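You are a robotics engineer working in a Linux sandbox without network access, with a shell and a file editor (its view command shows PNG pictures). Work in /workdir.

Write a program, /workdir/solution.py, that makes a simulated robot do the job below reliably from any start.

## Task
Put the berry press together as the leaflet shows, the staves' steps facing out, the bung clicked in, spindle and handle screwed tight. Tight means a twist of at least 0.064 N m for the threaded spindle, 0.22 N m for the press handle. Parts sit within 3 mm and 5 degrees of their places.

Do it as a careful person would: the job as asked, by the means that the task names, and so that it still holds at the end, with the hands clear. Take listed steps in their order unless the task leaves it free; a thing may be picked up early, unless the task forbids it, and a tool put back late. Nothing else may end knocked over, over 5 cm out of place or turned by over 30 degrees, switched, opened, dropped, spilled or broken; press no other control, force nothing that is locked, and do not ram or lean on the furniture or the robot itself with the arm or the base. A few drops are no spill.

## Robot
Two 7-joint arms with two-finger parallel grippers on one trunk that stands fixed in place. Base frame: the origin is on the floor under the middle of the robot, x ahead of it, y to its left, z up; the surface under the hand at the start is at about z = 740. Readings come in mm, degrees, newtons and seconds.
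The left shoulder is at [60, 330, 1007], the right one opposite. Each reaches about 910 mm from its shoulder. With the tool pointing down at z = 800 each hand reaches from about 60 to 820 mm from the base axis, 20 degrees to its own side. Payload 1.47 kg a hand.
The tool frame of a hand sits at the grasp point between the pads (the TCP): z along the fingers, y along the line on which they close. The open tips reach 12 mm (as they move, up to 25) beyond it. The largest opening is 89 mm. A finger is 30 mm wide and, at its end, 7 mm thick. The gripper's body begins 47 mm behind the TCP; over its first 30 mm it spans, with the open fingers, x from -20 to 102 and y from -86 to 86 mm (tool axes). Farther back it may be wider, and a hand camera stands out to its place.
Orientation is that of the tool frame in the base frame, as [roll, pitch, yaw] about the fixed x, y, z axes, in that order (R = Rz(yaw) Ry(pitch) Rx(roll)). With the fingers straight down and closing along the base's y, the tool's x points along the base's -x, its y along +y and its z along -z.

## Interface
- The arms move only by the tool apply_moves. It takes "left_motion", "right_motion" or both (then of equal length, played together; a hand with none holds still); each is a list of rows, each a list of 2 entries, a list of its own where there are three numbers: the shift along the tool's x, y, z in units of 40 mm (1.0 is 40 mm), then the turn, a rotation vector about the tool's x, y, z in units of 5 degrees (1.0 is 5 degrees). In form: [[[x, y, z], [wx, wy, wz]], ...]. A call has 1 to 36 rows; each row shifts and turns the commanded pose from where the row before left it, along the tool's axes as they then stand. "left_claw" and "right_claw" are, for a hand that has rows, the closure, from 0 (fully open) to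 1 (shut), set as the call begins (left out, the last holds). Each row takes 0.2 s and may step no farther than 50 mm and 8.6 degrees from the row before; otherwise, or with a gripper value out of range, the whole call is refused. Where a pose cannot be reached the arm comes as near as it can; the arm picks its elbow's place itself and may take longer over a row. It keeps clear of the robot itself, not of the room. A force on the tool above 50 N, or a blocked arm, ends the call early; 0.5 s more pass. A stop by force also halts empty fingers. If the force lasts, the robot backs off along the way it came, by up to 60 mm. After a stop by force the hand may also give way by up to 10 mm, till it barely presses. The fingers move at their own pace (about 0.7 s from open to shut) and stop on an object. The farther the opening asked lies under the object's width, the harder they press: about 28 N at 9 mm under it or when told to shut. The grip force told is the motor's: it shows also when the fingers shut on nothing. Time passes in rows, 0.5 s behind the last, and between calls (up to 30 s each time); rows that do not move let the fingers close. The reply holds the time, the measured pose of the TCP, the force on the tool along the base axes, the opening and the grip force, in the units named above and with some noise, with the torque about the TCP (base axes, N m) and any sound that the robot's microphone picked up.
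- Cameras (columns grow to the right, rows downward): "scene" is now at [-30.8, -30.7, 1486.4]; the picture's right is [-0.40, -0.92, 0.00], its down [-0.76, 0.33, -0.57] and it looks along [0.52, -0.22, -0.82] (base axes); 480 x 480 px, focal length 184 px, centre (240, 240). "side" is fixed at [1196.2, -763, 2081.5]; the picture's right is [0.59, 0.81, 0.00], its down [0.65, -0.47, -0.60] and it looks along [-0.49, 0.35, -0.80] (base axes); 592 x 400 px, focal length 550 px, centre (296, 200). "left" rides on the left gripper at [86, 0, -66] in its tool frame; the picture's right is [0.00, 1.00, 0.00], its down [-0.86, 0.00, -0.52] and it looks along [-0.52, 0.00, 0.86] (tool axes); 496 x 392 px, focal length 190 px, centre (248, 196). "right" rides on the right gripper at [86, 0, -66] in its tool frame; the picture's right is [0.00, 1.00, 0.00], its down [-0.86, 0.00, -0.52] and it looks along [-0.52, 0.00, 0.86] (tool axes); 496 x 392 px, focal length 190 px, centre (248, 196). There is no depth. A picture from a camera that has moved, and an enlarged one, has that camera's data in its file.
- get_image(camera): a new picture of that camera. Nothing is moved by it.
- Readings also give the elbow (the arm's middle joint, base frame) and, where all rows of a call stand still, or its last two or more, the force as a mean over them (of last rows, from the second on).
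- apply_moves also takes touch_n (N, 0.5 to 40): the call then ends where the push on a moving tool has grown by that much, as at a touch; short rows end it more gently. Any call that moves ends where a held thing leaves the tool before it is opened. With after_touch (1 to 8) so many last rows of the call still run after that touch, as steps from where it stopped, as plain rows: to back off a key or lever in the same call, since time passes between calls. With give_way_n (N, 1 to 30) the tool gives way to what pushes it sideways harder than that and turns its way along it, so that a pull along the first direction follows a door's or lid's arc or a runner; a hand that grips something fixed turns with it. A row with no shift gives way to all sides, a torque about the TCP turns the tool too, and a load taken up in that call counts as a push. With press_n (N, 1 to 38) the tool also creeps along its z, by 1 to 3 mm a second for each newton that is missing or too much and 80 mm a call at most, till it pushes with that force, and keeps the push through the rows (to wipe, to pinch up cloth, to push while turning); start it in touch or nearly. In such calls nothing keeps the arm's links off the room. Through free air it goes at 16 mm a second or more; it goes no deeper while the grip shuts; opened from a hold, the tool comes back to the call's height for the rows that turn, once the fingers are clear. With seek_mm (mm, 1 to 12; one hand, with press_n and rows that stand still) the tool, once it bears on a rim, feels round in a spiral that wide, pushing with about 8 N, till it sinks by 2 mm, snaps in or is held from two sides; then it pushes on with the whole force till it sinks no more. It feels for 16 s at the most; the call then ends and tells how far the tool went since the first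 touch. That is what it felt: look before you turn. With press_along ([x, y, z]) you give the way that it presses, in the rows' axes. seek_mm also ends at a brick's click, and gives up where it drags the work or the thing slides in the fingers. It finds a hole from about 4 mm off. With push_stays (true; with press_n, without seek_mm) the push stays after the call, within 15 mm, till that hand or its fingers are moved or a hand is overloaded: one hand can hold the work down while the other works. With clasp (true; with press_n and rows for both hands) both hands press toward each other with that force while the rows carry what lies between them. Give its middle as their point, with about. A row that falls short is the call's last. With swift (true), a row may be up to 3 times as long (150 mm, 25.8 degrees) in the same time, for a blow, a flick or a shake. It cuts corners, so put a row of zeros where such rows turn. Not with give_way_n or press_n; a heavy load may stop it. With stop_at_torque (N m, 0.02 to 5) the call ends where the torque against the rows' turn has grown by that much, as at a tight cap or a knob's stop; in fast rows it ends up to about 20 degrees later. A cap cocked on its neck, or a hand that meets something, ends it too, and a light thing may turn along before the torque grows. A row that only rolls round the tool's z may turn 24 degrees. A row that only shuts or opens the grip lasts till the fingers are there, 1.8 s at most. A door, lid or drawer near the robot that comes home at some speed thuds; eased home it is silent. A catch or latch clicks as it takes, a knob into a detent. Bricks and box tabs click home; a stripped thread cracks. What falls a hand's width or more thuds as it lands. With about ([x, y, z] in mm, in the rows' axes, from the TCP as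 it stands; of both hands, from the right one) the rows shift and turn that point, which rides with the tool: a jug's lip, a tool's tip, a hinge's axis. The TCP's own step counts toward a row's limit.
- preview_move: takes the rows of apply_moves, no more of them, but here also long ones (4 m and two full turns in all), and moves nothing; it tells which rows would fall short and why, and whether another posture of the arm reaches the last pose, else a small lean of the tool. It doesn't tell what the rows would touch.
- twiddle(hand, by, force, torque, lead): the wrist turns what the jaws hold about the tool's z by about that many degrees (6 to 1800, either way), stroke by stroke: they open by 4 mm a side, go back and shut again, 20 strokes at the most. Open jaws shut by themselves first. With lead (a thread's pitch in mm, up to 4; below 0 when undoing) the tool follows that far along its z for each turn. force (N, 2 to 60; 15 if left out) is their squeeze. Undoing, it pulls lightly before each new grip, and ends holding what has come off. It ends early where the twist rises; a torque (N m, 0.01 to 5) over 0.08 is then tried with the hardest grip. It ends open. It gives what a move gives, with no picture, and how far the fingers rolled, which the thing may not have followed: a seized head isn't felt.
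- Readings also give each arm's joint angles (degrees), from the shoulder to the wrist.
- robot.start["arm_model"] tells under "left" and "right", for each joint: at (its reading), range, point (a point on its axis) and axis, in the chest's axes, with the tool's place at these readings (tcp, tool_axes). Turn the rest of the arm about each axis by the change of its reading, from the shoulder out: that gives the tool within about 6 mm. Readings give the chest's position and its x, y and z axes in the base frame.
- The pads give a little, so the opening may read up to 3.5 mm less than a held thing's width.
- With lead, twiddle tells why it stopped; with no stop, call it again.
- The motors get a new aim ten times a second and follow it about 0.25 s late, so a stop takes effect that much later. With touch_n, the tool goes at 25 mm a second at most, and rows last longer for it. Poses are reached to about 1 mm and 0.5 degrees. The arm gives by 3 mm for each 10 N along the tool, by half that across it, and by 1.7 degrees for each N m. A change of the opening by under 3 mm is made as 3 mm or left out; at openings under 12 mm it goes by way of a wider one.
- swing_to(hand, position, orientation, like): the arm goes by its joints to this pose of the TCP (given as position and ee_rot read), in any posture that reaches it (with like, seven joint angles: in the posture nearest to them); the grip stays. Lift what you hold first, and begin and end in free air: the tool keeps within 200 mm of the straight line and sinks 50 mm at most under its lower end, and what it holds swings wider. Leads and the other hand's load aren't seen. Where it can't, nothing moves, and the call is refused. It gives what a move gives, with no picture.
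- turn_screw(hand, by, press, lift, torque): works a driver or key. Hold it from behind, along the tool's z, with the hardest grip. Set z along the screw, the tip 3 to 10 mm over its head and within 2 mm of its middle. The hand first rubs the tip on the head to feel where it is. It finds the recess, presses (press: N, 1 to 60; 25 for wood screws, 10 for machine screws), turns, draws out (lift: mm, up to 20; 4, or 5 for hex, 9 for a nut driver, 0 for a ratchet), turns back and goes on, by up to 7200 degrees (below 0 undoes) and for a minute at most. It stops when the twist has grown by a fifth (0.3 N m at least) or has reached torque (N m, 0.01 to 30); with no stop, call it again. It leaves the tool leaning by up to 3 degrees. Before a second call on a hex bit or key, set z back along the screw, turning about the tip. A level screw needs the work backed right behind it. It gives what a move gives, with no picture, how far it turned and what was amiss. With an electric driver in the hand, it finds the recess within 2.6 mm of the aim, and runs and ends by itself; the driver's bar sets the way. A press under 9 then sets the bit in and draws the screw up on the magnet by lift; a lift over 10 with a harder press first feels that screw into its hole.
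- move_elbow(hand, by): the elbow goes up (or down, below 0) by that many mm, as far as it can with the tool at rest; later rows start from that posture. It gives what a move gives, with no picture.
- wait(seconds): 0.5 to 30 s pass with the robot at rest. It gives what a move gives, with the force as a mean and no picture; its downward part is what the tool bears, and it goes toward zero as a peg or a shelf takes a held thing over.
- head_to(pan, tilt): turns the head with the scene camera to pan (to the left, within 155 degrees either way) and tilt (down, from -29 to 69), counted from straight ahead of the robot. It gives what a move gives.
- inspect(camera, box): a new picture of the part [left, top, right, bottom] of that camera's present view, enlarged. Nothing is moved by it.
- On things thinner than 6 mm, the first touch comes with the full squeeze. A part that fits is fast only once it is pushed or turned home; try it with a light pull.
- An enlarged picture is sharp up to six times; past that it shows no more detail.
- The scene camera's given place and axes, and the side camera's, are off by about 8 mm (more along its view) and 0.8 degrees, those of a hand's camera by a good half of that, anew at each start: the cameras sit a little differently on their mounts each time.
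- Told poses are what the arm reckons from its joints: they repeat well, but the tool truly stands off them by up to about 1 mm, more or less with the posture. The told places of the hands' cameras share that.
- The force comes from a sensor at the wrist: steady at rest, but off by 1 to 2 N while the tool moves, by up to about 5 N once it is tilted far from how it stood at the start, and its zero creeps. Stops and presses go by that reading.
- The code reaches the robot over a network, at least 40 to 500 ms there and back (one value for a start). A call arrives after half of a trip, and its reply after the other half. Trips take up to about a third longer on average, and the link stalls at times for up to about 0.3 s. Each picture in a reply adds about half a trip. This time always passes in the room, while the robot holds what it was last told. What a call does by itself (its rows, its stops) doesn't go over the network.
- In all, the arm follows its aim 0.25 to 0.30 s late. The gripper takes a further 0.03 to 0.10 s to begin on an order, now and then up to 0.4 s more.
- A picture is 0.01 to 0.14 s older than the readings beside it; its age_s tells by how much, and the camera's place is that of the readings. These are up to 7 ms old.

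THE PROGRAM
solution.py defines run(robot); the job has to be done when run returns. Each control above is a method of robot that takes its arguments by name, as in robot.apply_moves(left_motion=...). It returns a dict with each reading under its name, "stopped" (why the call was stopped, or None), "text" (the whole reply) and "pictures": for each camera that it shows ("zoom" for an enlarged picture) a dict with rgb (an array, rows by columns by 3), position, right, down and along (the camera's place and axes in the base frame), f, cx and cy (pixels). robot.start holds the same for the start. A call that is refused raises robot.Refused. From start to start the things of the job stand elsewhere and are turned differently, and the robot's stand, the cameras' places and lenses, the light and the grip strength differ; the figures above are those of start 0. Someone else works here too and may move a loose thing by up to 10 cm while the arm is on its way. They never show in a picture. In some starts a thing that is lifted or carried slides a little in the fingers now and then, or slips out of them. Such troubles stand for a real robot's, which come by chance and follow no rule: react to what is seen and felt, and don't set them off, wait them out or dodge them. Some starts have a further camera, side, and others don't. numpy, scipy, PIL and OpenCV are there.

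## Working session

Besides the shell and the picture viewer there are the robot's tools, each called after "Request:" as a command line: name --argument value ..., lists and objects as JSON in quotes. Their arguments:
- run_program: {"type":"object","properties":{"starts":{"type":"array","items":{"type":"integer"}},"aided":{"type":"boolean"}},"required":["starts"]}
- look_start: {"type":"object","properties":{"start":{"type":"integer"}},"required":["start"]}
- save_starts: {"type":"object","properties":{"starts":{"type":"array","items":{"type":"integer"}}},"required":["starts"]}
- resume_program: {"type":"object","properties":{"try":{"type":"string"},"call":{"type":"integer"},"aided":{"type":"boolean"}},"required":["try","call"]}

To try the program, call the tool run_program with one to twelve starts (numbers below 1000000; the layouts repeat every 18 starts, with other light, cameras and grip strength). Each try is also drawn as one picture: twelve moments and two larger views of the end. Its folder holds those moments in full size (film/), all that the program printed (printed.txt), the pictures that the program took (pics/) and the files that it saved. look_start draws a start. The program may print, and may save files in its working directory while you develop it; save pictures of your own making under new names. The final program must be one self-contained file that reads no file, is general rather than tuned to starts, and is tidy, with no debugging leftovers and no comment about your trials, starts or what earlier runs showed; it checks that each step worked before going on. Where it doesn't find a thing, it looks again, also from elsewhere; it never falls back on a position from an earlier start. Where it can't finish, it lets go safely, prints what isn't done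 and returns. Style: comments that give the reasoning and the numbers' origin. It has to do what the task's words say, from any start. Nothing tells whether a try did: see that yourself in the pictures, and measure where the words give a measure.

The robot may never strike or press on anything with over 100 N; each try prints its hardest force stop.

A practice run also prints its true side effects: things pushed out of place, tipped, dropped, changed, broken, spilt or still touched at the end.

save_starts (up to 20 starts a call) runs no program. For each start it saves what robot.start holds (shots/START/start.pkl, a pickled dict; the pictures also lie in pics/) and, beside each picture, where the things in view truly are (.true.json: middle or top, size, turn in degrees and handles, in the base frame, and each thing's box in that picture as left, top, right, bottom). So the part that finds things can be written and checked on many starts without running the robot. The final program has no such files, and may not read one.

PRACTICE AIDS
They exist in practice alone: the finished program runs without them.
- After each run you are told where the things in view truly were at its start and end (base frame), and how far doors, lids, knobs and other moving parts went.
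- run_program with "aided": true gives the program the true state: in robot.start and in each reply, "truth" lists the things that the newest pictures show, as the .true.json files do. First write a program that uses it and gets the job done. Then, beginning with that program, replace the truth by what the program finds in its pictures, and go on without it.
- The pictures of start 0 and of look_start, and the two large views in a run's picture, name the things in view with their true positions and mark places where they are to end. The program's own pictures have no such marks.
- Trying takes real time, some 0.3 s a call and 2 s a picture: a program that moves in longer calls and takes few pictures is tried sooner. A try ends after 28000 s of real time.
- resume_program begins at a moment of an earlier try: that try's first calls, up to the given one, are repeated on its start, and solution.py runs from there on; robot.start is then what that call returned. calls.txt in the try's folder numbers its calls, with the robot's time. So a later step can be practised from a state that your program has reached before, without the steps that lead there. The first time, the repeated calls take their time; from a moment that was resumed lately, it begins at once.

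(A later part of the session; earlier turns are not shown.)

Request:
resume_program --try "032_start239" --call 84 --aided true

```text
start 239: the program ran to its end; ended at 135 s after 5 calls; force stops 0; side effects: berry bung is still touched; picture: runs/037_start239/film.png
truly, at the start (base frame, mm): oak stave middle [545.0, 120.0, 798.0], turned 179.0 degrees; oak stave middle [543.0, 66.0, 798.0], turned 179.0 degrees; oak stave middle [542.0, 12.0, 798.0], turned 179.0 degrees; oak stave middle [541.0, -42.0, 798.0], turned 179.0 degrees; oak stave middle [539.0, -96.0, 798.0], turned 179.0 degrees; oak stave middle [595.0, 119.0, 798.0], turned 179.0 degrees; oak stave middle [593.0, 65.0, 798.0], turned 179.0 degrees; oak stave middle [592.0, 11.0, 798.0], turned 179.0 degrees; oak stave middle [591.0, -43.0, 798.0], turned 179.0 degrees; oak stave middle [589.0, -97.0, 798.0], turned 179.0 degrees; steel hoop middle [564.0, -525.0, 748.0], turned -89.0 degrees; pressing plate middle [402.0, -513.0, 757.0], turned 8.0 degrees; spacer block middle [709.0, 49.0, 757.0], turned -152.0 degrees; spacer block middle [460.0, -86.0, 757.0], turned 116.0 degrees; iron pressure washer middle [310.0, -525.0, 745.0], turned -44.0 degrees; threaded spindle middle [488.0, -712.0, 801.0], turned -59.0 degrees
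truly, at the end (base frame, mm): oak stave middle [545.0, 120.0, 798.0], turned 179.0 degrees; oak stave middle [543.0, 66.0, 798.0], turned 179.0 degrees; oak stave middle [542.0, 12.0, 798.0], turned 179.0 degrees; oak stave middle [541.0, -42.0, 798.0], turned 179.0 degrees; oak stave middle [539.0, -96.0, 798.0], turned 179.0 degrees; oak stave middle [595.0, 119.0, 798.0], turned 179.0 degrees; oak stave middle [593.0, 65.0, 798.0], turned 179.0 degrees; oak stave middle [592.0, 11.0, 798.0], turned 179.0 degrees; oak stave middle [591.0, -43.0, 798.0], turned 179.0 degrees; oak stave middle [589.0, -97.0, 798.0], turned 179.0 degrees; steel hoop middle [564.0, -525.0, 748.0], turned -89.0 degrees; pressing plate middle [402.0, -513.0, 757.0], turned 8.0 degrees; spacer block middle [709.0, 49.0, 757.0], turned -152.0 degrees; spacer block middle [460.0, -86.0, 757.0], turned 116.0 degrees; iron pressure washer middle [310.0, -525.0, 745.0], turned -44.0 degrees; threaded spindle middle [488.0, -712.0, 801.0], turned -59.0 degrees
Giving up test over
cpu 0.638041849
```

```bash
cd /workdir && for r in 033_start228 034_start234 035_start229 036_start230 037_start239; do echo "=== $r"; cut -c1-190 runs/$r/log.txt | head -70; done
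```

```text
=== 033_start228
    [11] lookalike bung [0.48, 0.47]
    [16] lookalike bung [0.5, 0.51]
    [16] lookalike bung [0.77, 0.61]
    [16] fallen [ 356. -152.  740.] 0.69 [ 378.95 -205.93  752.  ] [ 0.02 -0.86  0.5 ] -12.36
    [16] find bung [0.46, 0.48, 0.38, 0.35, 0.14, 0.1, 0.69] [ 378.95 -205.93  752.  ] [ 0.02 -0.86  0.5 ] [ 0.02 -0.5  -0.86]
    [16] pick bung [ 378.95 -205.93  752.  ] right grip 5 cost 13.63 10.58 [ 456.59 -337.76  783.52] yaw [ 28.3  -17.21   0.  ] 272.95
    [17] sight 0.68 [-0.2  -0.05  0.  ] 0.0
    [17] gripped 15.8 [1.3 1.1 2.9] [1.34 0.49]
    [17] lifted bung [-0.7 -0.7 -3.2] [ 0.6  0.4 -0.3] None
    [17] deliver [ 456.85 -339.06  783.75] 10.58 [ 8.8  33.94  0.  ] 166.79
    [18] held 0.48 [-1.06  0.7   0.45] [-0.   -9.43  0.  ] [0.45, 0.28, 0.27, 0.48, 0.44]
    [18] set down -2.89 [0.4 0.2 0.3]
    [18] pick bung [ 436.7  -332.43  758.  ] right grip 0 cost 0.0 0.51 direct yaw [0. 0. 0.] 180.37
    [19] sight 0.38 [-1.97 -1.83  0.  ] 0.0
Setback in fitting: the bung is not where it was.
    [31] lookalike bung [0.64, 0.52]
    [34] no preview False right [-4.2, -3.5, 3.7, 115.9, 0.2, 67.7, -0.4] [ 229.06 -331.09 1085.51] [ -0.39 -60.    -0.  ] 180.0 ['right hand would fall short: row 10 (row 10: joint 2 at its
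    [36] lookalike bung [0.73, 0.54]
    [36] lookalike bung [0.74, 0.58]
    [36] fallen [ 436.7  -332.43  740.  ] 0.49 [ 443.58 -334.44  757.56] [ 0.    0.01 -1.  ] -0.5
    [36] lookalike bung [0.29]
    [36] fallen [ 244.7  -332.43  740.  ] -0.03 [ 316.22 -392.72  763.26] [ 0.3  -0.17  0.94] 4.38
    [36] lookalike bung [0.38, 0.34]
    [36] fallen [ 436.7  -524.43  740.  ] 0.32 [ 413.46 -461.93  780.51] [-0.04  0.76 -0.64] -3.49
    [36] lookalike bung [0.54, 0.47]
    [36] fallen [ 436.7  -140.43  740.  ] 0.39 [ 503.23 -188.31  787.53] [0.25 0.97 0.  ] -0.96
    [36] lookalike bung [0.52]
    [36] fallen [ 628.7  -332.43  740.  ] 0.37 [ 552.63 -249.25  794.47] [0.14 0.24 0.96] -4.42
    [36] lookalike bung [0.42, 0.38]
    [36] fallen [ 244.7  -524.43  740.  ] 0.05 [ 208.99 -513.79  759.22] [-0.01 -0.03 -1.  ] 1.0
    [36] lookalike bung [0.51, 0.48]
    [36] fallen [ 628.7  -524.43  740.  ] 0.5 [ 606.02 -601.05  791.83] [-0.05  0.1  -0.99] 2.28
    [36] lookalike bung [0.55, 0.52]
    [36] fallen [ 628.7  -140.43  740.  ] 0.43 [ 598.83 -194.53  798.7 ] [ 0.51 -0.09 -0.85] -1.1
    [36] find bung [0.47, 0.5, 0.38, 0.41, 0.17, 0.17, 0.49, -0.03, 0.32, 0.39, 0.37, 0.05, 0.5, 0.43] [ 443.56 -334.56  758.  ] [-0. -0. -1.] [ 0.32  0.95 -0.  ]
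    [36] pick bung [ 443.56 -334.56  758.  ] right grip 16 cost 2.08 24.21 [ 485.94 -511.07  769.15] yaw [11.11 33.19  0.  ] 163.07
    [37] sight 0.71 [ 1.3 -0.4  0. ] 1.84
    [37] lookalike bung [0.71, 0.59]
    [37] gripped 16.5 [ 0.3  0.3 -0.1] [0.38 0.18]
    [37] lifted bung [ 0.1 -0.1 -0.1] [ 0.4  0.2 -0.2] None
    [37] deliver [ 485.77 -510.83  768.9 ] 24.21 [ 47.58 -27.59   0.  ] 262.8
    [38] held 0.64 [ 0.02 -0.11  3.08] [ 0.    1.68 -0.  ] [0.63, 0.62, 0.55, 0.64, 0.61]
    [38] set down -0.89 [0.7 0.2 0.3]
    [38] pick bung [ 496.7  -492.43  748.55] right grip 5 cost 2.51 10.58 [ 536.59 -397.76  783.52] yaw [-47.63  27.5    0.  ] 77.34
    [39] sight 0.76 [-7.93  5.07  0.  ] 1.04
    [39] lookalike bung [0.76, 0.54]
Setback in fitting: the bung lies otherwise than it seemed.
    [39] pick bung [ 489.05 -487.53  748.55] right grip 5 cost 2.52 10.58 [ 536.59 -397.76  783.52] yaw [-47.12  28.36   0.  ] 76.01
    [40] sight 0.76 [ 0.03 -0.15  0.  ] 0.03
    [40] lookalike bung [0.76, 0.54]
    [40] gripped 15.8 [-0.1 -0.5 -0.1] [0.62 0.31]
    [40] lifted bung [0.2 0.2 0. ] [ 0.1 -0.3 -0.1] None
    [40] deliver [ 536.49 -397.2   783.74] 10.58 [ 8.99 34.03  0.  ] 173.27
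    [41] held 0.67 [ 0.   -0.66  1.37] [-0. -0.  0.] [0.67, 0.67, 0.27, 0.58, 0.61]
    [41] set down -0.11 [ 0.7 -0.3  0.3]
    [41] pick bung [ 516.7  -392.43  758.  ] right grip 0 cost 0.04 0.51 direct yaw [-0.  0.  0.] 172.78
    [42] sight 0.68 [ 1.03 -0.05  0.  ] 0.0
    [42] gripped 15.5 [0.3 0.  0.2] [0.4  0.37]
    [42] lifted bung [ 0.1  0.  -0.2] [0.4 0.  0. ] None
    [42] deliver seat 0.58 [0.05 0.22 0.  ] 177.09
    [43] held 0.6 [-0.22 -0.26  0.73] [ 0.   -1.46  0.  ] [0.6, 0.31, 0.34, 0.6, 0.54]
    [44] press 0.88 [ 556.64 -199.07  740.  ] 0.0
    [45] press 0.88 [ 556.71 -199.01  740.  ] 0.03
    [45] insert [0. 0.] 0.87 [0.5 0.4 0.4] [-0.29 -0.62]
    [46] seated bung 0.72 0.2 1.73 [ 0.04 -0.66  0.  ]
    [46] top 0.3 [0.1 0.  0.4]
    [46] click 10 [ 475.3 -198.4  823. ] [-2.7 -1.  10.1] []
    [46] click 18 [ 474.9 -198.8  821.8] [-4.7 -1.  15.8] ['snap']
DONE
cpu 54.605248219
=== 034_start234
    [11] lookalike bung [0.37, 0.32]
    [16] lookalike bung [0.36, 0.31]
    [16] lookalike bung [0.77, 0.61]
    [16] fallen [ 372. -251.  740.] 0.7 [ 375.31 -226.82  768.93] [ 0.41  0.91 -0.06] -0.68
    [16] find bung [0.32, 0.32, 0.42, 0.06, 0.14, 0.1, 0.7] [ 375.31 -226.82  769.61] [ 0.41  0.91 -0.06] [-0.02 -0.06 -1.  ]
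    [16] makeshift bung [   9.15   36.37  366.34 -222.37  796.41   -0.      0.     -1.  ]
    [16] swung [-30.0, -32.0, -5.2, 126.7, -2.6, 85.2, -84.1] None
    [18] view 0.79 [ 458.85 -253.62  728.27]
    [19] view 0.84 [ 454.61 -253.27  729.02]
    [20] view 0.82 [ 453.11 -251.34  728.93]
    [21] view 0.79 [ 452.88 -254.97  729.14]
    [22] view 0.83 [ 456.11 -248.13  728.85]
    [22] mount 0.83 [ 454.88 -250.77  740.  ] [ -2.83   2.68 -10.5 ] [-0.35  0.26 -0.3 ]
    [22] mount 0.83 [ 454.88 -250.77  740.  ] [ -2.84   2.67 -10.5 ] [-0.35  0.26 -0.31]
    [23] sight 0.81 [ 0.3  -0.28  0.  ] 0.06
    [23] lookalike bung [0.81, 0.55]
    [23] gripped 36.3 [0.4 1.3 0.4] [1.39 0.5 ]
    [23] lifted bung [-0.5 -1.   0.1] [-0.1  0.3  0.5] None
    [23] aside [ 0.51  0.05 -0.28] [-0.1  0.6  1.1]
Setback in fitting: the bung had to be moved into the open.
    [35] lookalike bung [0.56, 0.52]
    [35] swung [-30.0, -31.9, -5.2, 126.7, -2.7, 85.2, -84.1] None
    [40] lookalike bung [0.66, 0.45]
    [40] lookalike bung [0.69, 0.55]
    [40] fallen [316.35  96.19 740.  ] 0.62 [315.65  95.63 747.8 ] [ 0.42  0.91 -0.  ] -0.78
    [40] find bung [0.55, 0.65, 0.48, 0.49, 0.21, 0.23, 0.62] [315.54  95.73 748.55] [0.39 0.92 0.  ] [ 0.  0. -1.]
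    [40] pick bung [315.54  95.73 748.55] left grip 5 cost 2.37 10.7 [295.88  55.63 783.52] yaw [-50.59  21.57   0.  ] 105.35
    [41] sight 0.63 [0.42 0.12 0.  ] 1.21
    [41] lookalike bung [0.63, 0.41]
    [41] gripped 15.9 [-0.9  2.5  0.5] [0.47 0.12]
    [41] lifted bung [ 0.5  0.1 -0.2] [-0.4  2.6  0.3] None
    [41] deliver [295.77  55.18 783.58] 10.7 [35.1  0.   0. ] 139.3
    [42] held 0.64 [ 0.    0.55 -0.84] [ 0. -0.  0.] [0.64, 0.44, 0.21, 0.52, 0.51]
    [42] set down 0.76 [1.9 0.6 1.4]
    [42] pick bung [295.88  76.23 758.  ] right grip 0 cost 0.0 0.5 direct yaw [-0.  0.  0.] 180.14
    [43] sight 0.62 [0.41 1.18 0.  ] 0.0
    [43] gripped 15.9 [ 0.2 -0.2  0.2] [0.54 0.42]
    [43] lifted bung [-0.1 -0.1 -0.1] [ 0.1 -0.3  0.1] None
    [43] deliver seat 0.45 [0.36 0.2  0.  ] 180.63
    [44] held 0.63 [ 0.    0.16 -0.12] [-0.  0. -0.] [0.63, 0.28, 0.22, 0.61, 0.47]
    [45] press 0.9 [ 455.96 -251.03  740.  ] 0.05
    [46] press 0.85 [ 455.86 -251.19  740.  ] 0.03
    [46] insert [0. 0.] -0.28 [ 0.2 -0.3  1. ] [0.4  0.22]
    [47] seated bung 0.74 0.73 2.18 [-0.13 -1.95  0.  ]
    [47] top -0.4 [-0.1 -0.2  1. ]
    [47] click 10 [ 373.9 -251.3  822.3] [-2.4 -0.3 10.7] []
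    [47] click 18 [ 372.8 -251.5  821.5] [-7.5 -1.1 18. ] ['snap']
DONE
cpu 40.2235347
=== 035_start229
    [11] lookalike bung [0.65, 0.55]
    [11] find bung [0.0, 0.65] [734.77 132.69 748.55] [-0.71 -0.7   0.  ] [-0. -0. -1.]
    [11] makeshift bung [  7.04  38.41 737.27 130.77 769.19   0.29  -0.17  -0.94]
    [11] swung [-29.9, -32.0, -5.2, 126.7, -2.8, 85.1, -84.3] None
    [13] view 0.83 [ 457.8  -198.51  743.32]
    [14] view 0.86 [ 456.3  -196.1   742.97]
    [15] view 0.84 [ 458.49 -200.61  743.33]
    [16] view 0.82 [ 457.17 -201.34  743.91]
    [17] view 0.84 [ 453.45 -203.17  743.08]
    [17] mount 0.86 [ 455.   -199.82  740.  ] [ 2.46 -0.55  4.19] [-0.46 -0.05 -0.1 ]
    [17] mount 0.86 [ 455.   -199.82  740.  ] [ 2.46 -0.56  4.19] [-0.46 -0.05 -0.1 ]
    [18] sight 0.78 [ 0.71 -0.03  0.  ] 1.16
    [18] lookalike bung [0.78, 0.59]
    [18] gripped 35.9 [0.  0.3 0.5] [0.49 0.36]
    [18] lifted bung [ 0.2 -0.4 -0.3] [ 0.2 -0.1  0.2] None
    [18] aside [ 0.95  0.51 -0.02] [-0.1 -0.1  0.3]
Setback in fitting: the bung had to be moved into the open.
    [18] swung [-30.0, -31.9, -5.2, 126.6, -2.8, 85.2, -84.3] None
    [30] lookalike bung [0.65, 0.54]
    [30] swung [-30.2, -32.0, -5.0, 126.8, -2.9, 85.1, -84.4] None
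    [35] lookalike bung [0.72, 0.67]
    [35] lookalike bung [0.74, 0.56]
    [35] fallen [596.96 187.65 740.  ] 0.68 [597.34 188.75 748.1 ] [-0.71 -0.7  -0.01] -0.6
    [35] find bung [0.64, 0.7, 0.53, 0.38, 0.21, 0.26, 0.68] [597.49 188.79 748.55] [-0.71 -0.7   0.  ] [-0. -0. -1.]
    [35] pick bung [597.49 188.79 748.55] left grip 6 cost 2.3 24.18 [636.   207.18 766.82] yaw [-0.  0.  0.] 239.11
    [36] sight 0.74 [0.27 0.26 0.  ] 0.44
    [36] lookalike bung [0.75, 0.6]
    [36] gripped 16.0 [0.  0.2 0.5] [0.41 0.36]
    [36] lifted bung [ 0.1  0.1 -0.4] [0.1 0.3 0.1] None
    [36] deliver [636.12 207.42 766.5 ] 24.18 [-0.31 -0.06 -0.  ] 131.85
    [37] held 0.35 [ 0.   -2.35  0.69] [ 0. -0.  0.] [0.35, 0.17, 0.16, 0.31, 0.21]
    [37] touch [-1.08  0.84 15.9 ] [ 0.2 -0.2  0.2]
    [37] touch [-0.88  1.04 15.9 ] [0.1 0.1 0.2]
Setback in fitting: the left hand met something on its way down.
    [37] swung [-30.2, -31.9, -5.1, 126.6, -2.7, 85.2, -84.3] None
    [49] deliver [376.93 385.26 767.2 ] 23.86 [ 0.06 -0.31  0.  ] 199.95
    [50] held 0.46 [ 2.19 -0.2   9.44] [-0.   24.13  0.  ] [0.41, 0.41, 0.4, 0.46, 0.45]
    [50] touch [-0.09  0.11  4.15] [0.2 0.  0.2]
    [50] touch [-0.09  0.01  3.85] [ 0.2 -0.2  0.3]
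Setback in fitting: the left hand met something on its way down.
    [62] deliver [344.69 349.49 775.25] 23.5 [-11.94  20.62   0.  ] 205.9
    [63] held 0.52 [-0.    0.2  -0.37] [-0.  0.  0.] [0.52, 0.35, 0.29, 0.3, 0.45]
    [63] touch [0.51 0.23 3.32] [ 0.  -0.1  0.4]
    [63] touch [-0.79  0.33  2.82] [-0.2 -0.1  0.9]
Setback in fitting: the left hand met something on its way down.
    [75] deliver [344.68 345.04 774.88] 23.58 [-0.03 23.83  0.  ] 176.79
    [75] swung [-30.2, -31.9, -5.1, 126.7, -2.7, 85.3, -84.1] None
    [76] held 0.48 [-0.    0.22 -1.32] [-0. -0. -0.] [0.48, 0.34, 0.31, 0.43, 0.41]
    [76] touch [-1.88 -0.06  3.74] [0.  0.  0.3]
    [76] touch [-0.28 -0.56  3.24] [-0.1 -0.1  0.3]
Setback in fitting: the left hand met something on its way down.
    [88] deliver [304.48 309.86 773.56] 23.65 [-11.94  20.62   0.  ] 214.52
    [89] held 0.47 [-0.   -0.26 -2.8 ] [-0. -0.  0.] [0.47, 0.24, 0.15, 0.19, 0.39]
    [89] touch [-0.62 -0.93  5.14] [ 0.1 -0.1  0.3]
    [89] touch [-0.22 -0.63  4.44] [0.2 0.1 0.2]
Setback in fitting: the left hand met something on its way down.
    [101] deliver [302.24 393.61 770.76] 23.76 [-20.65  11.89   0.  ] 225.1
    [102] held 0.51 [-0.    0.25 -1.83] [-0.  0. -0.] [0.51, 0.29, 0.27, 0.24, 0.48]
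    [102] touch [-0.33  0.16  5.38] [0.2 0.2 0.2]
    [102] touch [-0.03  0.36  4.18] [ 0.1 -0.1  0.1]
Setback in fitting: the left hand met something on its way down.
    [114] deliver [304.5  389.85 768.92] 23.77 [-11.94  20.62   0.  ] 196.06
    [114] swung [-30.1, -32.0, -5.1, 126.7, -2.8, 85.1, -84.3] None
    [115] held 0.44 [ 0.   -1.12  0.04] [ 0. -0. -0.] [0.44, 0.29, 0.26, 0.36, 0.33]
    [115] touch [-0.36 -0.18  3.14] [0.1 0.  0.3]
    [115] set down 9.74 [0.4 0.  0.2]
    [115] pick bung [296.   387.18 748.55] right grip 5 cost 2.22 11.13 [276.11 292.52 783.52] yaw [ 27.5  -47.63   0.  ] 136.89
    [115] no preview False right [-30.1, -32.0, -5.1, 126.7, -2.8, 85.1, -84.3] [273.9  374.42 904.15] [ 27.5  -47.63   0.  ] 136.89 ['right hand would fall short: row 23, 24, 25, 26, 27, 28
    [115] no preview True right [-30.0, -32.1, -5.1, 126.7, -2.8, 85.1, -84.2] [273.9  374.42 904.15] [ 27.5  -47.63   0.  ] 136.89 ['right hand would fall short: row 23, 24, 25, 26, 27, 28,
Setback in fitting: the right arm fell short of its aim.
=== 036_start230
    [16] lookalike plate [0.6]
    [16] fallen [ 416. -301.  740.] 0.54 [ 399.57 -304.77  775.77] [-0.32 -0.49  0.81] -2.64
    [16] lookalike plate [0.34]
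    [16] fallen [ 416. -493.  740.] 0.29 [ 516.67 -414.56  762.61] [-0.22 -0.01 -0.98] -7.04
    [16] lookalike plate [0.42]
    [16] fallen [ 416. -109.  740.] 0.27 [ 460.69 -206.24  792.94] [0.21 0.02 0.98] -15.5
    [16] lookalike plate [0.36]
    [16] fallen [ 608. -301.  740.] 0.3 [ 656.58 -217.69  785.89] [0.94 0.01 0.33] 2.0
    [16] lookalike plate [0.7]
    [16] fallen [ 224. -493.  740.] 0.34 [ 178.22 -557.15  776.49] [-0.   -1.   -0.01] -3.91
    [16] lookalike plate [0.47]
    [16] fallen [ 224. -109.  740.] 0.18 [250.65 -84.31 781.77] [-0.83  0.    0.55] -1.46
    [16] lookalike plate [0.34]
    [16] fallen [ 608. -493.  740.] 0.28 [ 527.99 -415.18  758.44] [-0.24 -0.39 -0.89] -11.13
    [16] lookalike plate [0.33]
    [16] fallen [ 608. -109.  740.] 0.27 [621.69 -93.88 775.81] [-0.95  0.04 -0.29] -5.72
    [16] find plate [0.31, 0.36, 0.02, 0.25, 0.26, 0.25, 0.54, 0.29, 0.27, 0.3, 0.34, 0.18, 0.28, 0.27] [ 399.57 -304.77  778.42] [-0.32 -0.49  0.81] [ 0.94 -0.25  0.22]
    [16] pick plate [ 399.57 -304.77  778.42] right grip 0 cost 7.06 0.36 direct yaw [ 30.12 -19.82   0.  ] 166.94
    [17] sight 0.59 [-1.71 -2.49  0.  ] 0.78
    [17] gripped 31.2 [-0.3  0.   0.9] [0.89 0.4 ]
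    [17] lifted plate [ 0.2  0.4 -1.7] [-0.1  0.4 -0.8] None
    [17] deliver seat 0.36 [-0.38 -0.12 -0.  ] 251.82
    [18] held 0.71 [-0.15 -0.6   3.25] [-0.   -1.81  0.  ] [0.7, 0.69, 0.37, 0.71, 0.65]
    [19] press 0.86 [ 454.84 -200.48  740.  ] 0.02
    [20] press 0.86 [ 453.95 -199.54  740.  ] 0.04
    [20] insert [0. 0.] 29.24 [0.3 0.7 0.3] [0.21 0.12]
    [20] insert [1.4 0. ] 29.34 [0.  0.9 0.4] [ 1.21 -0.08]
    [20] insert [0.7 1.2] 29.04 [0.3 0.4 0.7] [1.31 1.82]
    [20] insert [-0.7  1.2] 29.04 [0.4 0.6 0. ] [-1.59  1.02]
    [20] insert [-1.4  0. ] 28.74 [ 0.4  0.4 -0.5] [-1.39  0.22]
    [20] insert [-0.7 -1.2] 0.14 [-0.1  0.3  0.7] [-0.59 -0.38]
    [21] seated plate 0.88 -0.72 0.68 [ 0.2  -0.69  0.26]
DONE
cpu 267.731192407
=== 037_start239
    [-1] [-95.1, -5.6, 52.8, 101.1, -175.3, -82.2, 87.5] [ 306.6  518.2 1085.6]
    [-1] swing refused [-101.9, -5.5, 60.0, 100.4, -175.7, -82.1, 87.4] it found no way there; nothing moved
    [-1] swing refused [-101.9, -5.5, 60.0, 100.4, -175.7, -82.1, 87.4] it found no way there; nothing moved
    [-1] [-101.9, -5.5, 60.0, 100.4, -175.7, -82.1, 87.4]
Giving up test over
cpu 0.638041849
```

```bash
cd /workdir && cat src/f_job.py | sed -n 1,430p
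```

```text
# ----------------------------------------------------------------------------------- job

AREA = (200, -900), (920, 480)      # where on the table the arms could reach anything
# True fits get a support of 0.5 to 0.9. Chance ones get 0.3, the best of a wide search 0.5.
SEEN, SURE = 0.42, 0.55

# The leaflet's steps, in its order. The spout points along the base's x.
SEATS = [
    Seat('the bung', BUNG, shift(83, 0, 22.3), entry=2),
    Seat('the plate', PLATE, shift(z=20) @ turn(z=90), entry=30),
    Seat('the spindle', SPINDLE, shift(z=48.5), entry=1.5, drop=0.7,
         thread=Thread(hold=88, width=11.5, pitch=1.25, torque=0.11, home=41.5, top=113)),
    *(Seat(f'stave {k + 1}', STAVE, turn(z=18 + 36 * k) @ shift(54, 0, 20), entry=19.5, lean=35)
      for k in range(10)),
    # The hoop sits snugly: the last 21 mm take about 6 N.
    Seat('the hoop', HOOP, shift(z=99.5) @ turn(z=90), entry=25, push=14),
    # This one is let go 3.5 mm over the plate, where the palm is about to meet the spindle.
    Seat('the lower block', BLOCK, shift(z=57.5), entry=97, drop=3.5),
    # Tightening the handle can drag this one along by up to 4 degrees, so it starts 1.5 back.
    Seat('the upper block', BLOCK, shift(z=88) @ turn(z=91.5), entry=66.5),
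    Seat('the washer', WASHER, shift(z=122), entry=32.5),
    Seat('the handle', HANDLE, shift(z=152.8), entry=1.7, drop=2.1,
         thread=Thread(hold=23, width=28, pitch=3.83, torque=0.27, home=133.2, top=26)),
]
# Where to aim when a part keeps standing on the rim of its seat. The tightest seats, those of
# the staves, catch within 1 mm, so no place inside the outer ring is farther from an aim.
PECKS = [radius * turn(z=angle)[:2, 0] for radius, count in ((0, 1), (1.4, 6), (2.8, 10))
         for angle in np.arange(count) * 360 / count]
PAUSE = [[[0, 0, 0], [0, 0, 0]]] * 4        # rows that stand still, for a push to build up


def trace(*a): np.set_printoptions(suppress=True); print('   ', *[np.round(x, 2) if isinstance(x, (float, np.ndarray, tuple)) else x for x in a], flush=True)  # DEV
def truths(job, name): return [x for x in job.right.reply.get('truth') or [] if name in x['name']]  # DEV


class Job:
    def __init__(self, robot):
        self.robot = robot
        self.right, self.left = Arm(robot, 'right'), Arm(robot, 'left')
        self.base, self.leaflet = Thing(BASE), Thing(LEAFLET)
        rack, holder = Thing(RACK), Thing(HOLDER)
        # Large and plain things come first: once found they are masked out for the rest.
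        self.inventory = [rack, holder] + [Thing(kind) for kind in (
            HOOP, HANDLE, BLOCK, BLOCK, PLATE, WASHER, STAND, BUNG)]
        self.inventory += [Thing(SPINDLE, HOLDER_SLOT, holder)]
        self.inventory += [Thing(STAVE, slot, rack) for slot in RACK_SLOTS]
        self.things = []            # those whose places are known
        self.area = AREA
        self.surveys = 0
        self.bearings = False       # whether the right camera is calibrated and the table known
        self.part = None            # the part that is being worked on

    # --- getting about

    def planner(self, part=None):
        return Planner(self.things, self.area, part)

    def travel(self, arm, goal, *onward):
        """Go to `goal` through free air, with the other arm out of the way, in a posture that
        also reaches the poses `onward`. Returns whether the arm can do that."""
        other = self.left if arm is self.right else self.right
        if gap(other.tool, other.parking)[0] > 60:
            self.park(other)
        arm.lift_elbow()
        for parked in False, True:
            if parked:
                self.park(arm)
            way = self.planner(arm.load).way(arm, goal)
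            if arm.reaches(*way, *onward):
                self.fly(arm, way)
                return True
            trace('no preview', parked, arm.side, arm.reply[arm.side + '_joint angles'], goal[:3, 3], *arm.split(goal), arm.why)  # DEV
        return False

    def fly(self, arm, way):
        stopped = arm.move(*way)
        self.check_hold(arm)
        if stopped:
            raise Setback(f'the {arm.side} hand was stopped on its way')
        distance, angle = gap(arm.tool, way[-1])
        if distance > 4 or angle > 3: trace('short', distance, angle, arm.reply[arm.side + '_joint angles'], re.findall(r'.*reach.*', arm.reply['text']))  # DEV
        if 4 < distance < 30 and angle < 10:    # a row that fell short has shifted the rest
            arm.move(way[-1])

    def park(self, arm):
        way = self.planner(arm.load).way(arm, arm.parking)
        # Where the straight way is barred, the hand only rises and then swings there.
        self.fly(arm, way if arm.reaches(*way) else way[:1])
        arm.unwind()
        if gap(arm.tool, arm.parking)[0] > 60:
            self.fly(arm, self.planner(arm.load).way(arm, arm.parking))
        self.check_hold(arm)

    def approach(self, stance):
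        self.travel(stance.arm, stance.hover, stance.tool)
        self.check_arrival(stance.arm, stance.hover, stance)

    @staticmethod
    def check_arrival(arm, pose, stance):
        distance, angle = gap(arm.tool, pose)
        if distance > 4 or angle > 3:
            arm.failures.append(stance.tool)
            raise Awkward(f'the {arm.side} arm fell short of its aim')

    def withdraw(self, arm):
        """Straight up, slowly at first, until the hand and its load are over all around."""
        points = self.planner(arm.load).underfoot
        near = np.linalg.norm(points[:, :2] - arm.tool[:2, 3], axis=1) < 110
        lowest = min([arm.tool[2, 3] - 28] + [part.skin()[:, 2].min() for part in arm.riders])
        rise = points[near, 2].max(initial=TABLE + 60) + 10 - lowest
        if rise > 0:
            start = arm.tool
            arm.move(raised(start, min(rise, 30)), step=8)
            if rise > 30:
                arm.move(raised(start, rise), step=25)

    # --- finding things

    def learn_table_colour(self, arm, picture):
        """Colours are judged against the table's, which cancels the light and the camera."""
        x, y = np.mgrid[350:680:10, -700:350:10].reshape(2, -1)
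        points = np.c_[x, y, np.full(x.size, TABLE)]
        arm.table_colour = np.median(picture.colours(points[picture.shows(points)]), 0)

    def find_base(self):
        """The base is found first, with the camera as it is, to calibrate the camera on it."""
        arm = self.right
        for y in (-250, 0, -500, -120, -380):
            self.travel(arm, tool_pose((440, y, HIGH), 180, 20))
            picture = arm.picture()
            self.learn_table_colour(arm, picture)
            if search(self.base, TopView([picture], *AREA), [], height_slack=25) > SEEN:
                self.base.pose = raised(self.base.pose, TABLE - self.base.pose[2, 3])
                self.things = [self.base]
                return
        raise Setback('the base is not in sight')

    def calibrate(self, arm):
        """Find how the camera truly sits on the hand, from views of the base. The right
        camera finds the base's place along with that; the left takes it as known."""
        base, group = self.base, [self.base] + self.base.riders
        known, pictures, places = base.pose, [], []
        for distance, yaw, tilt in ((330, 215, 31), (215, 270, 0), (195, 180, 8), (245, 140, 31),
                                    (215, 80, 0), (260, 175, 40), (290, 120, 45), (290, 240, 45)):
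            pose = arm.aim(carry(known, (0, 0, 30)), distance, yaw + arm.azimuth(known), tilt)
            if (len(pictures) == 5 or arm.strain(pose) > 5
                    or self.planner().spare(arm, pose, arm.opening) < 15
                    or not self.travel(arm, pose)):
                continue
            if arm.table_colour is None:
                self.learn_table_colour(arm, arm.picture())
            picture = arm.close_up([base], 35)
            # The mount may be off by 15 mm, and so may the first sight of the base.
            score = fit(group, [picture], self.things, (24, 24, 24, 0, 0, 5))
            trace('view', score, base.pose[:3, 3])  # DEV
            if score > SEEN:
                pictures.append(picture)
                places.append(base.pose[:3, 3] - known[:3, 3])
            base.pose = known
        if len(pictures) < (3 if arm is self.right else 1):
            raise Setback(f'the {arm.side} camera did not get a clear view of the base')
        # Each view shows the base off by its own error, less the camera's shift on its mount.
        free = float(arm is self.right)
        rates = np.vstack([np.c_[free * np.eye(3), -p.camera[:3, :3]] for p in pictures])
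        errors = np.linalg.lstsq(rates, np.concatenate(places), rcond=None)[0]
        base.pose, arm.mount = shift(*errors[:3]) @ known, arm.mount @ shift(*errors[3:])
        for _ in range(2):
            self.adjust_mount(pictures, free)
        if free:
            choose_lookalike(base, pictures, self.things, 1)
        arm.calibrated = True
        return pictures

    def adjust_mount(self, pictures, free=1.0):
        score = fit([self.base] + self.base.riders, pictures, self.things, free * np.array((3, 3, 3, 0, 0, 2)),
            mount_spread=(3, 3, 3, 1, 1, 1), search=False)
        trace('mount', score, self.base.pose[:3, 3], pictures[0].arm.mount[:3, 3], rotation_vector(pictures[0].arm.mount))  # DEV

    def overview(self):
        """Pictures of the whole table, each time from other places than the last."""
        x, y, yaw = ((450, 0, 180), (400, 70, 150), (480, -70, 205))[self.surveys % 3]
        stops = [y - 560, y - 250, y + 60]
        self.surveys += 1
        pictures = []
        for y in sorted(stops, reverse=self.right.tool[1, 3] > stops[1]):
            self.travel(self.right, tool_pose((x, y, HIGH), yaw, 28))
            pictures += self.right.quarters()
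        return pictures

    def take_stock(self, pictures):
        """Check where everything is, since any loose thing may have been moved."""
        base, known = self.base, self.things
        self.things = [base] + base.riders

        def confirm(thing):
            return fit([thing] + thing.riders, sharpest(pictures, thing.skin(), 4), known,
                       on_table(3, 2))

        exact = base.pose
        if confirm(base) > SURE or search(base, TopView(pictures, *self.area), []) < SURE:
            base.pose = exact
        score, pose = TopView(pictures, *self.area).leaflet()
        if score > 0.3:             # it shows with 0.6 to 0.9
            self.leaflet.pose = pose
        if score > 0.3 or self.leaflet in known:
            self.things.append(self.leaflet)
        self.things += self.left.riders + self.right.riders
        doubtful, fallen = {}, {}

        def accept(thing, results):
            score, thing.pose = max(results, key=lambda result: result[0])
            trace('find', thing.kind.name, [float(round(r[0], 2)) for r in results], thing.middle, thing.pose[:3, 2], thing.pose[:3, 0])  # DEV
            if score > SEEN - 0.05:
                self.things += [thing] + thing.riders

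        for thing in [thing for thing in self.inventory if not thing.host]:
            score = confirm(thing) if thing in known else 0
            if score > SURE:
                self.things += [thing] + thing.riders
            else:
                doubtful[thing] = score, thing.pose
        for thing, where_it_was in doubtful.items():
            found = self.find_on_table(thing, pictures)
            if thing.lost_at is not None and found[0] < SURE + 0.1:
                fallen[thing] = found
            else:
                accept(thing, [where_it_was, found])
        # These come last, as the hand has to go down among the other things to look for them.
        for thing, found in fallen.items():
            accept(thing, [found] + self.find_fallen(thing, pictures))

    def find_on_table(self, thing, pictures):
        return search(thing, TopView(pictures, *self.area, self.things), self.things), thing.pose

    def find_fallen(self, part, wide):
        """Search for a part that may be in a seat or lean on something: where it went missing,
        then, as it can bounce far, all around that. Returns a list of (support, pose)."""
        close = self.look_around(part)
        results = [self.find_on_table(part, close)] if len(close) > 1 else []
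        # It may have dropped into a seat, or stuck on its way in.
        for (host, pose), height in product(part.haunts, (0, 7, 14, 21)):
            part.pose = raised(host.pose @ pose, height)
            results.append((self.judge(part, close + wide, (4, 4, 4, 5, 5, 5)) - 0.03, part.pose))
        reach = Heap.CELL * Heap.REACH
        tile = np.mgrid[-reach:reach:7j, -reach:reach:7j, 40:41].reshape(3, -1).T
        things = cKDTree(self.planner().points[:, :2])
        for step in sorted(2 * reach * np.mgrid[-1:2, -1:2].reshape(2, -1).T, key=np.linalg.norm):
            place = np.r_[part.lost_at[:2] + step, TABLE]
            pictures = [picture for picture in close if picture.shows(place + tile).mean() > 0.4]
            pictures += sharpest(wide, place + tile, 2 if pictures else 4)
            if len(pictures) > 1 and things.query(place[:2])[0] < 1.5 * reach:
                results.append(self.search_heap(part, Heap(pictures, place, self.things),
                                                close + wide))
            if any(score > SURE + 0.05 for score, _ in results):
                break
        return results

    def judge(self, part, pictures, spread):
        """Fit the part to the pictures that show it best. Returns its support less all doubts."""
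        pictures = sharpest(pictures, part.skin(), 5)
        score = fit([part], pictures, self.things, spread)
        # Chance fits are best where a single view is all there is.
        eyes = {picture.told[:3, 3].round().tobytes() for picture in pictures
                if picture.shows(part.skin(), self.things).mean() > 0.3}
        # The table's edge, with all that shows beyond it, makes for chance fits as well.
        border = min(*part.middle[:2] - self.area[0], *self.area[1] - part.middle[:2])
        score -= 0.2 * (len(eyes) < 2) + np.interp(border, (0, 50), (0.3, 0))
        sockets = [thing for thing in self.things if part.kind in SOCKETS.get(thing.kind, ())
                   and abs(part.pose[2, 2]) > 0.9]
        return (score - 0.2 * (overhang(part, self.things) > 2)
                - doubts(part, pictures, self.things, sockets))

    def search_heap(self, part, heap, pictures):
        results = []
        for part.pose in heap.candidates(part.kind, 30):
            # With all six freedoms, chance fits get better too.
            results.append((self.judge(part, pictures, (4, 4, 4, 6, 6, 6)) - 0.05, part.pose))
        score, part.pose = max(results, key=lambda result: result[0])
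        pictures = sharpest(pictures, part.skin(), 5)
        score += max(-support([part], pictures, self.things)
                     + choose_lookalike(part, pictures, self.things, 2), 0)
        clearance = heap.clearance(part)
        trace('fallen', heap.middle, score, part.middle, part.pose[:3, 2], clearance)  # DEV
        return score, raised(part.pose, -clearance * (abs(clearance) < 3))

    def look_around(self, part):
        """Close pictures, from up to five sides, of where the part went missing."""
        point = np.r_[part.lost_at[:2], TABLE + 50]
        arm = min((arm for arm in (self.right, self.left) if arm.calibrated),
                  key=lambda arm: np.linalg.norm(point - arm.shoulder))
        if arm.load:
            return []
        part.pose, pictures = shift(*point - part.kind.middle), []
        for yaw, tilt in ((90, 0), (180, 31), (180, 0), (180, 60), (270, 0), (240, 60), (120, 60)):
            poses = [arm.aim(point, distance, yaw + arm.azimuth(part.pose), tilt)
                     for distance in (320, 390, 460)]
            poses = [pose for pose in poses if arm.strain(pose) < 5
                     and self.planner().spare(arm, pose, arm.opening) > 15]
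            if poses and len(pictures) < 5 and self.travel(arm, poses[0]):
                pictures.append(arm.close_up([part], 80))
        return pictures

    def get_bearings(self):
        for arm in self.left, self.right:
            arm.move(raised(arm.tool, HIGH - arm.tool[2, 3]), opening=FULL_OPENING)
        for arm in self.left, self.right:
            self.park(arm)
        self.find_base()
        close = self.calibrate(self.right)
        wide = self.overview()
        # Only where the base lies off the picture's middle does the camera's roll show.
        for _ in range(2):
            self.adjust_mount(close + wide)
        self.base.pose = raised(self.base.pose, TABLE - self.base.pose[2, 3])
        self.area = TopView(wide, *AREA).table_edges(self.base.pose[:2, 3])
        self.take_stock(wide)
        self.bearings = True
        return True

    def next_part(self, kind):
        """The loose part of that kind that is nearest to the right arm. One that is hemmed
        in waits for its neighbours to go."""
        parts = [thing for thing in self.things
                 if thing.kind is kind and thing.host is not self.base]
        if not parts:
            raise Setback(f'no loose {kind.name} is in sight')
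        return min(parts, key=lambda part: (part.snags,
                                            np.linalg.norm(part.middle - self.right.shoulder)))

    def take_out(self, part, pose, arm=None):
        """The part leaves its rack, holder or seat, which is noted as a place to look for it."""
        if isinstance(part.host, Thing):
            part.haunts = [haunt for haunt in part.haunts if haunt[0] is not part.host]
            part.haunts.append((part.host, part.local))
        part.put(pose, arm)

    def lose(self, part):
        """The part is not where it was thought to be."""
        self.take_out(part, part.pose)
        self.things.remove(part)
        if part.lost_at is None:
            part.lost_at = part.middle

    def doubt(self, part):
        """What passed for the part may be something else: look for it elsewhere."""
        part.decoys.append(part.middle)
        self.lose(part)
        if len(part.decoys) > 4:
            raise Impasse(f'the {part.kind.name} is nowhere to be found within reach')

    # --- taking and leaving

    def check_hold(self, arm):
        if arm.load and arm.opening < 0.4 * arm.grasp:
            part = arm.load
            trace('lost', arm.opening, arm.tool[:3, 3], arm.reply['text'][-300:])  # DEV
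            self.lose(part)
            raise Setback(f'the {part.kind.name} has slipped out of the fingers')

    def all_holds(self, part):
        return [(arm, grip) for arm in (self.right, self.left) for grip in part.kind.grips]

    def first_leg(self, part, holds, seat):
        return self.planner(part).route(holds, self.all_holds(part), seat,
                                        self.base.pose @ seat.pose)

    def pick(self, part, seat):
        """Take the part in the grip that leads on best toward its seat."""
        stances = self.planner(part).stances(self.all_holds(part), part.pose)
        leg = self.first_leg(part, {hold: stance.cost for hold, stance in stances.items()}, seat)
        if leg:
            stance = stances[leg.arm, leg.grip]
            trace('pick', part.kind.name, part.middle, leg.arm.side, 'grip', part.kind.grips.index(leg.grip), 'cost', stance.cost, leg.cost, 'direct' if leg.seat else leg.tool[:3, 3], 'yaw', *leg.arm.split(stance.tool))  # DEV
            return self.take(part, stance, seat)
        part.snags, self.part = part.snags + 1, None
        if part.snags > 1 or not part.host:     # a stave in the rack first waits its turn
            self.dislodge(part, seat)
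        raise Awkward(f'there is no way to get the {part.kind.name} to its seat')

    def dislodge(self, part, seat):
        """Take the part anyhow and put it down in the open. If it is hemmed in, do that with
        a loose part next to it."""
        near = cKDTree(part.skin())
        gaps = {thing: near.query(thing.skin())[0].min() for thing in self.things
                if thing.kind.grips and not thing.host or thing is part}
        for thing in sorted((thing for thing in gaps if gaps[thing] < 25), key=gaps.get):
            stance = self.planner(thing).makeshift_stance((self.right, self.left))
            trace('makeshift', thing.kind.name, stance and (stance.cost, stance.grip.width, *stance.tool[:3, 3], *stance.tool[:3, 2]))  # DEV
            if stance:
                self.take(thing, stance, seat)
                if stance.arm.load:
                    self.put_aside(stance.arm)
                raise Setback(f'the {thing.kind.name} had to be moved into the open')
        self.doubt(part)
        raise Setback(f'the fingers cannot get at the {part.kind.name}')

    def take(self, part, stance, seat):
        """Grip the part and lift it."""
        arm, grip = stance.arm, stance.grip
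        if not arm.calibrated:
            self.calibrate(arm)
        self.approach(stance)

        before = part.pose
        self.sight(arm, part)
        if gap(part.pose, before)[0] > 6 or gap(part.pose, before)[1] > 10:
            raise Awkward(f'the {part.kind.name} lies otherwise than it seemed')

        tool = part.pose @ inverse(before) @ stance.tool
        planner = self.planner(part)
        opening = next((opening for opening in (grip.wide, (grip.wide + grip.loose) / 2)
                        if planner.spare(arm, tool, opening) > 3), grip.loose)
        arm.move(raised(tool, arm.tool[2, 3] - tool[2, 3]), opening=opening)
        self.descend(arm, tool, stance, slack=3.5)      # the shallowest grip is twice as deep
        if not arm.reply['stopped']:
            arm.settle(tool)
        arm.jaws(0)
        trace('gripped', arm.opening, arm.force, gap(arm.tool, tool))  # DEV
        # The pads give by up to 3.5 mm. A part that is gripped askew turns flat between them.
        least = grip.width - 4.5 if grip in part.kind.grips else 0.4 * grip.width
        if not least < arm.opening < grip.width + 2.5:
            arm.jaws(opening)
            self.lose(part)
            raise Setback(f'the fingers did not get the {part.kind.name}')
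        self.take_out(part, tool @ inverse(grip.tool), arm)
        arm.grip, arm.grasp = grip, arm.opening
        f0 = arm.force  # DEV
        arm.feel(raised(tool, 30), 8.0, step=8)
        trace('lifted', part.kind.name, arm.force - f0, arm.force, arm.reply['stopped'])  # DEV
```

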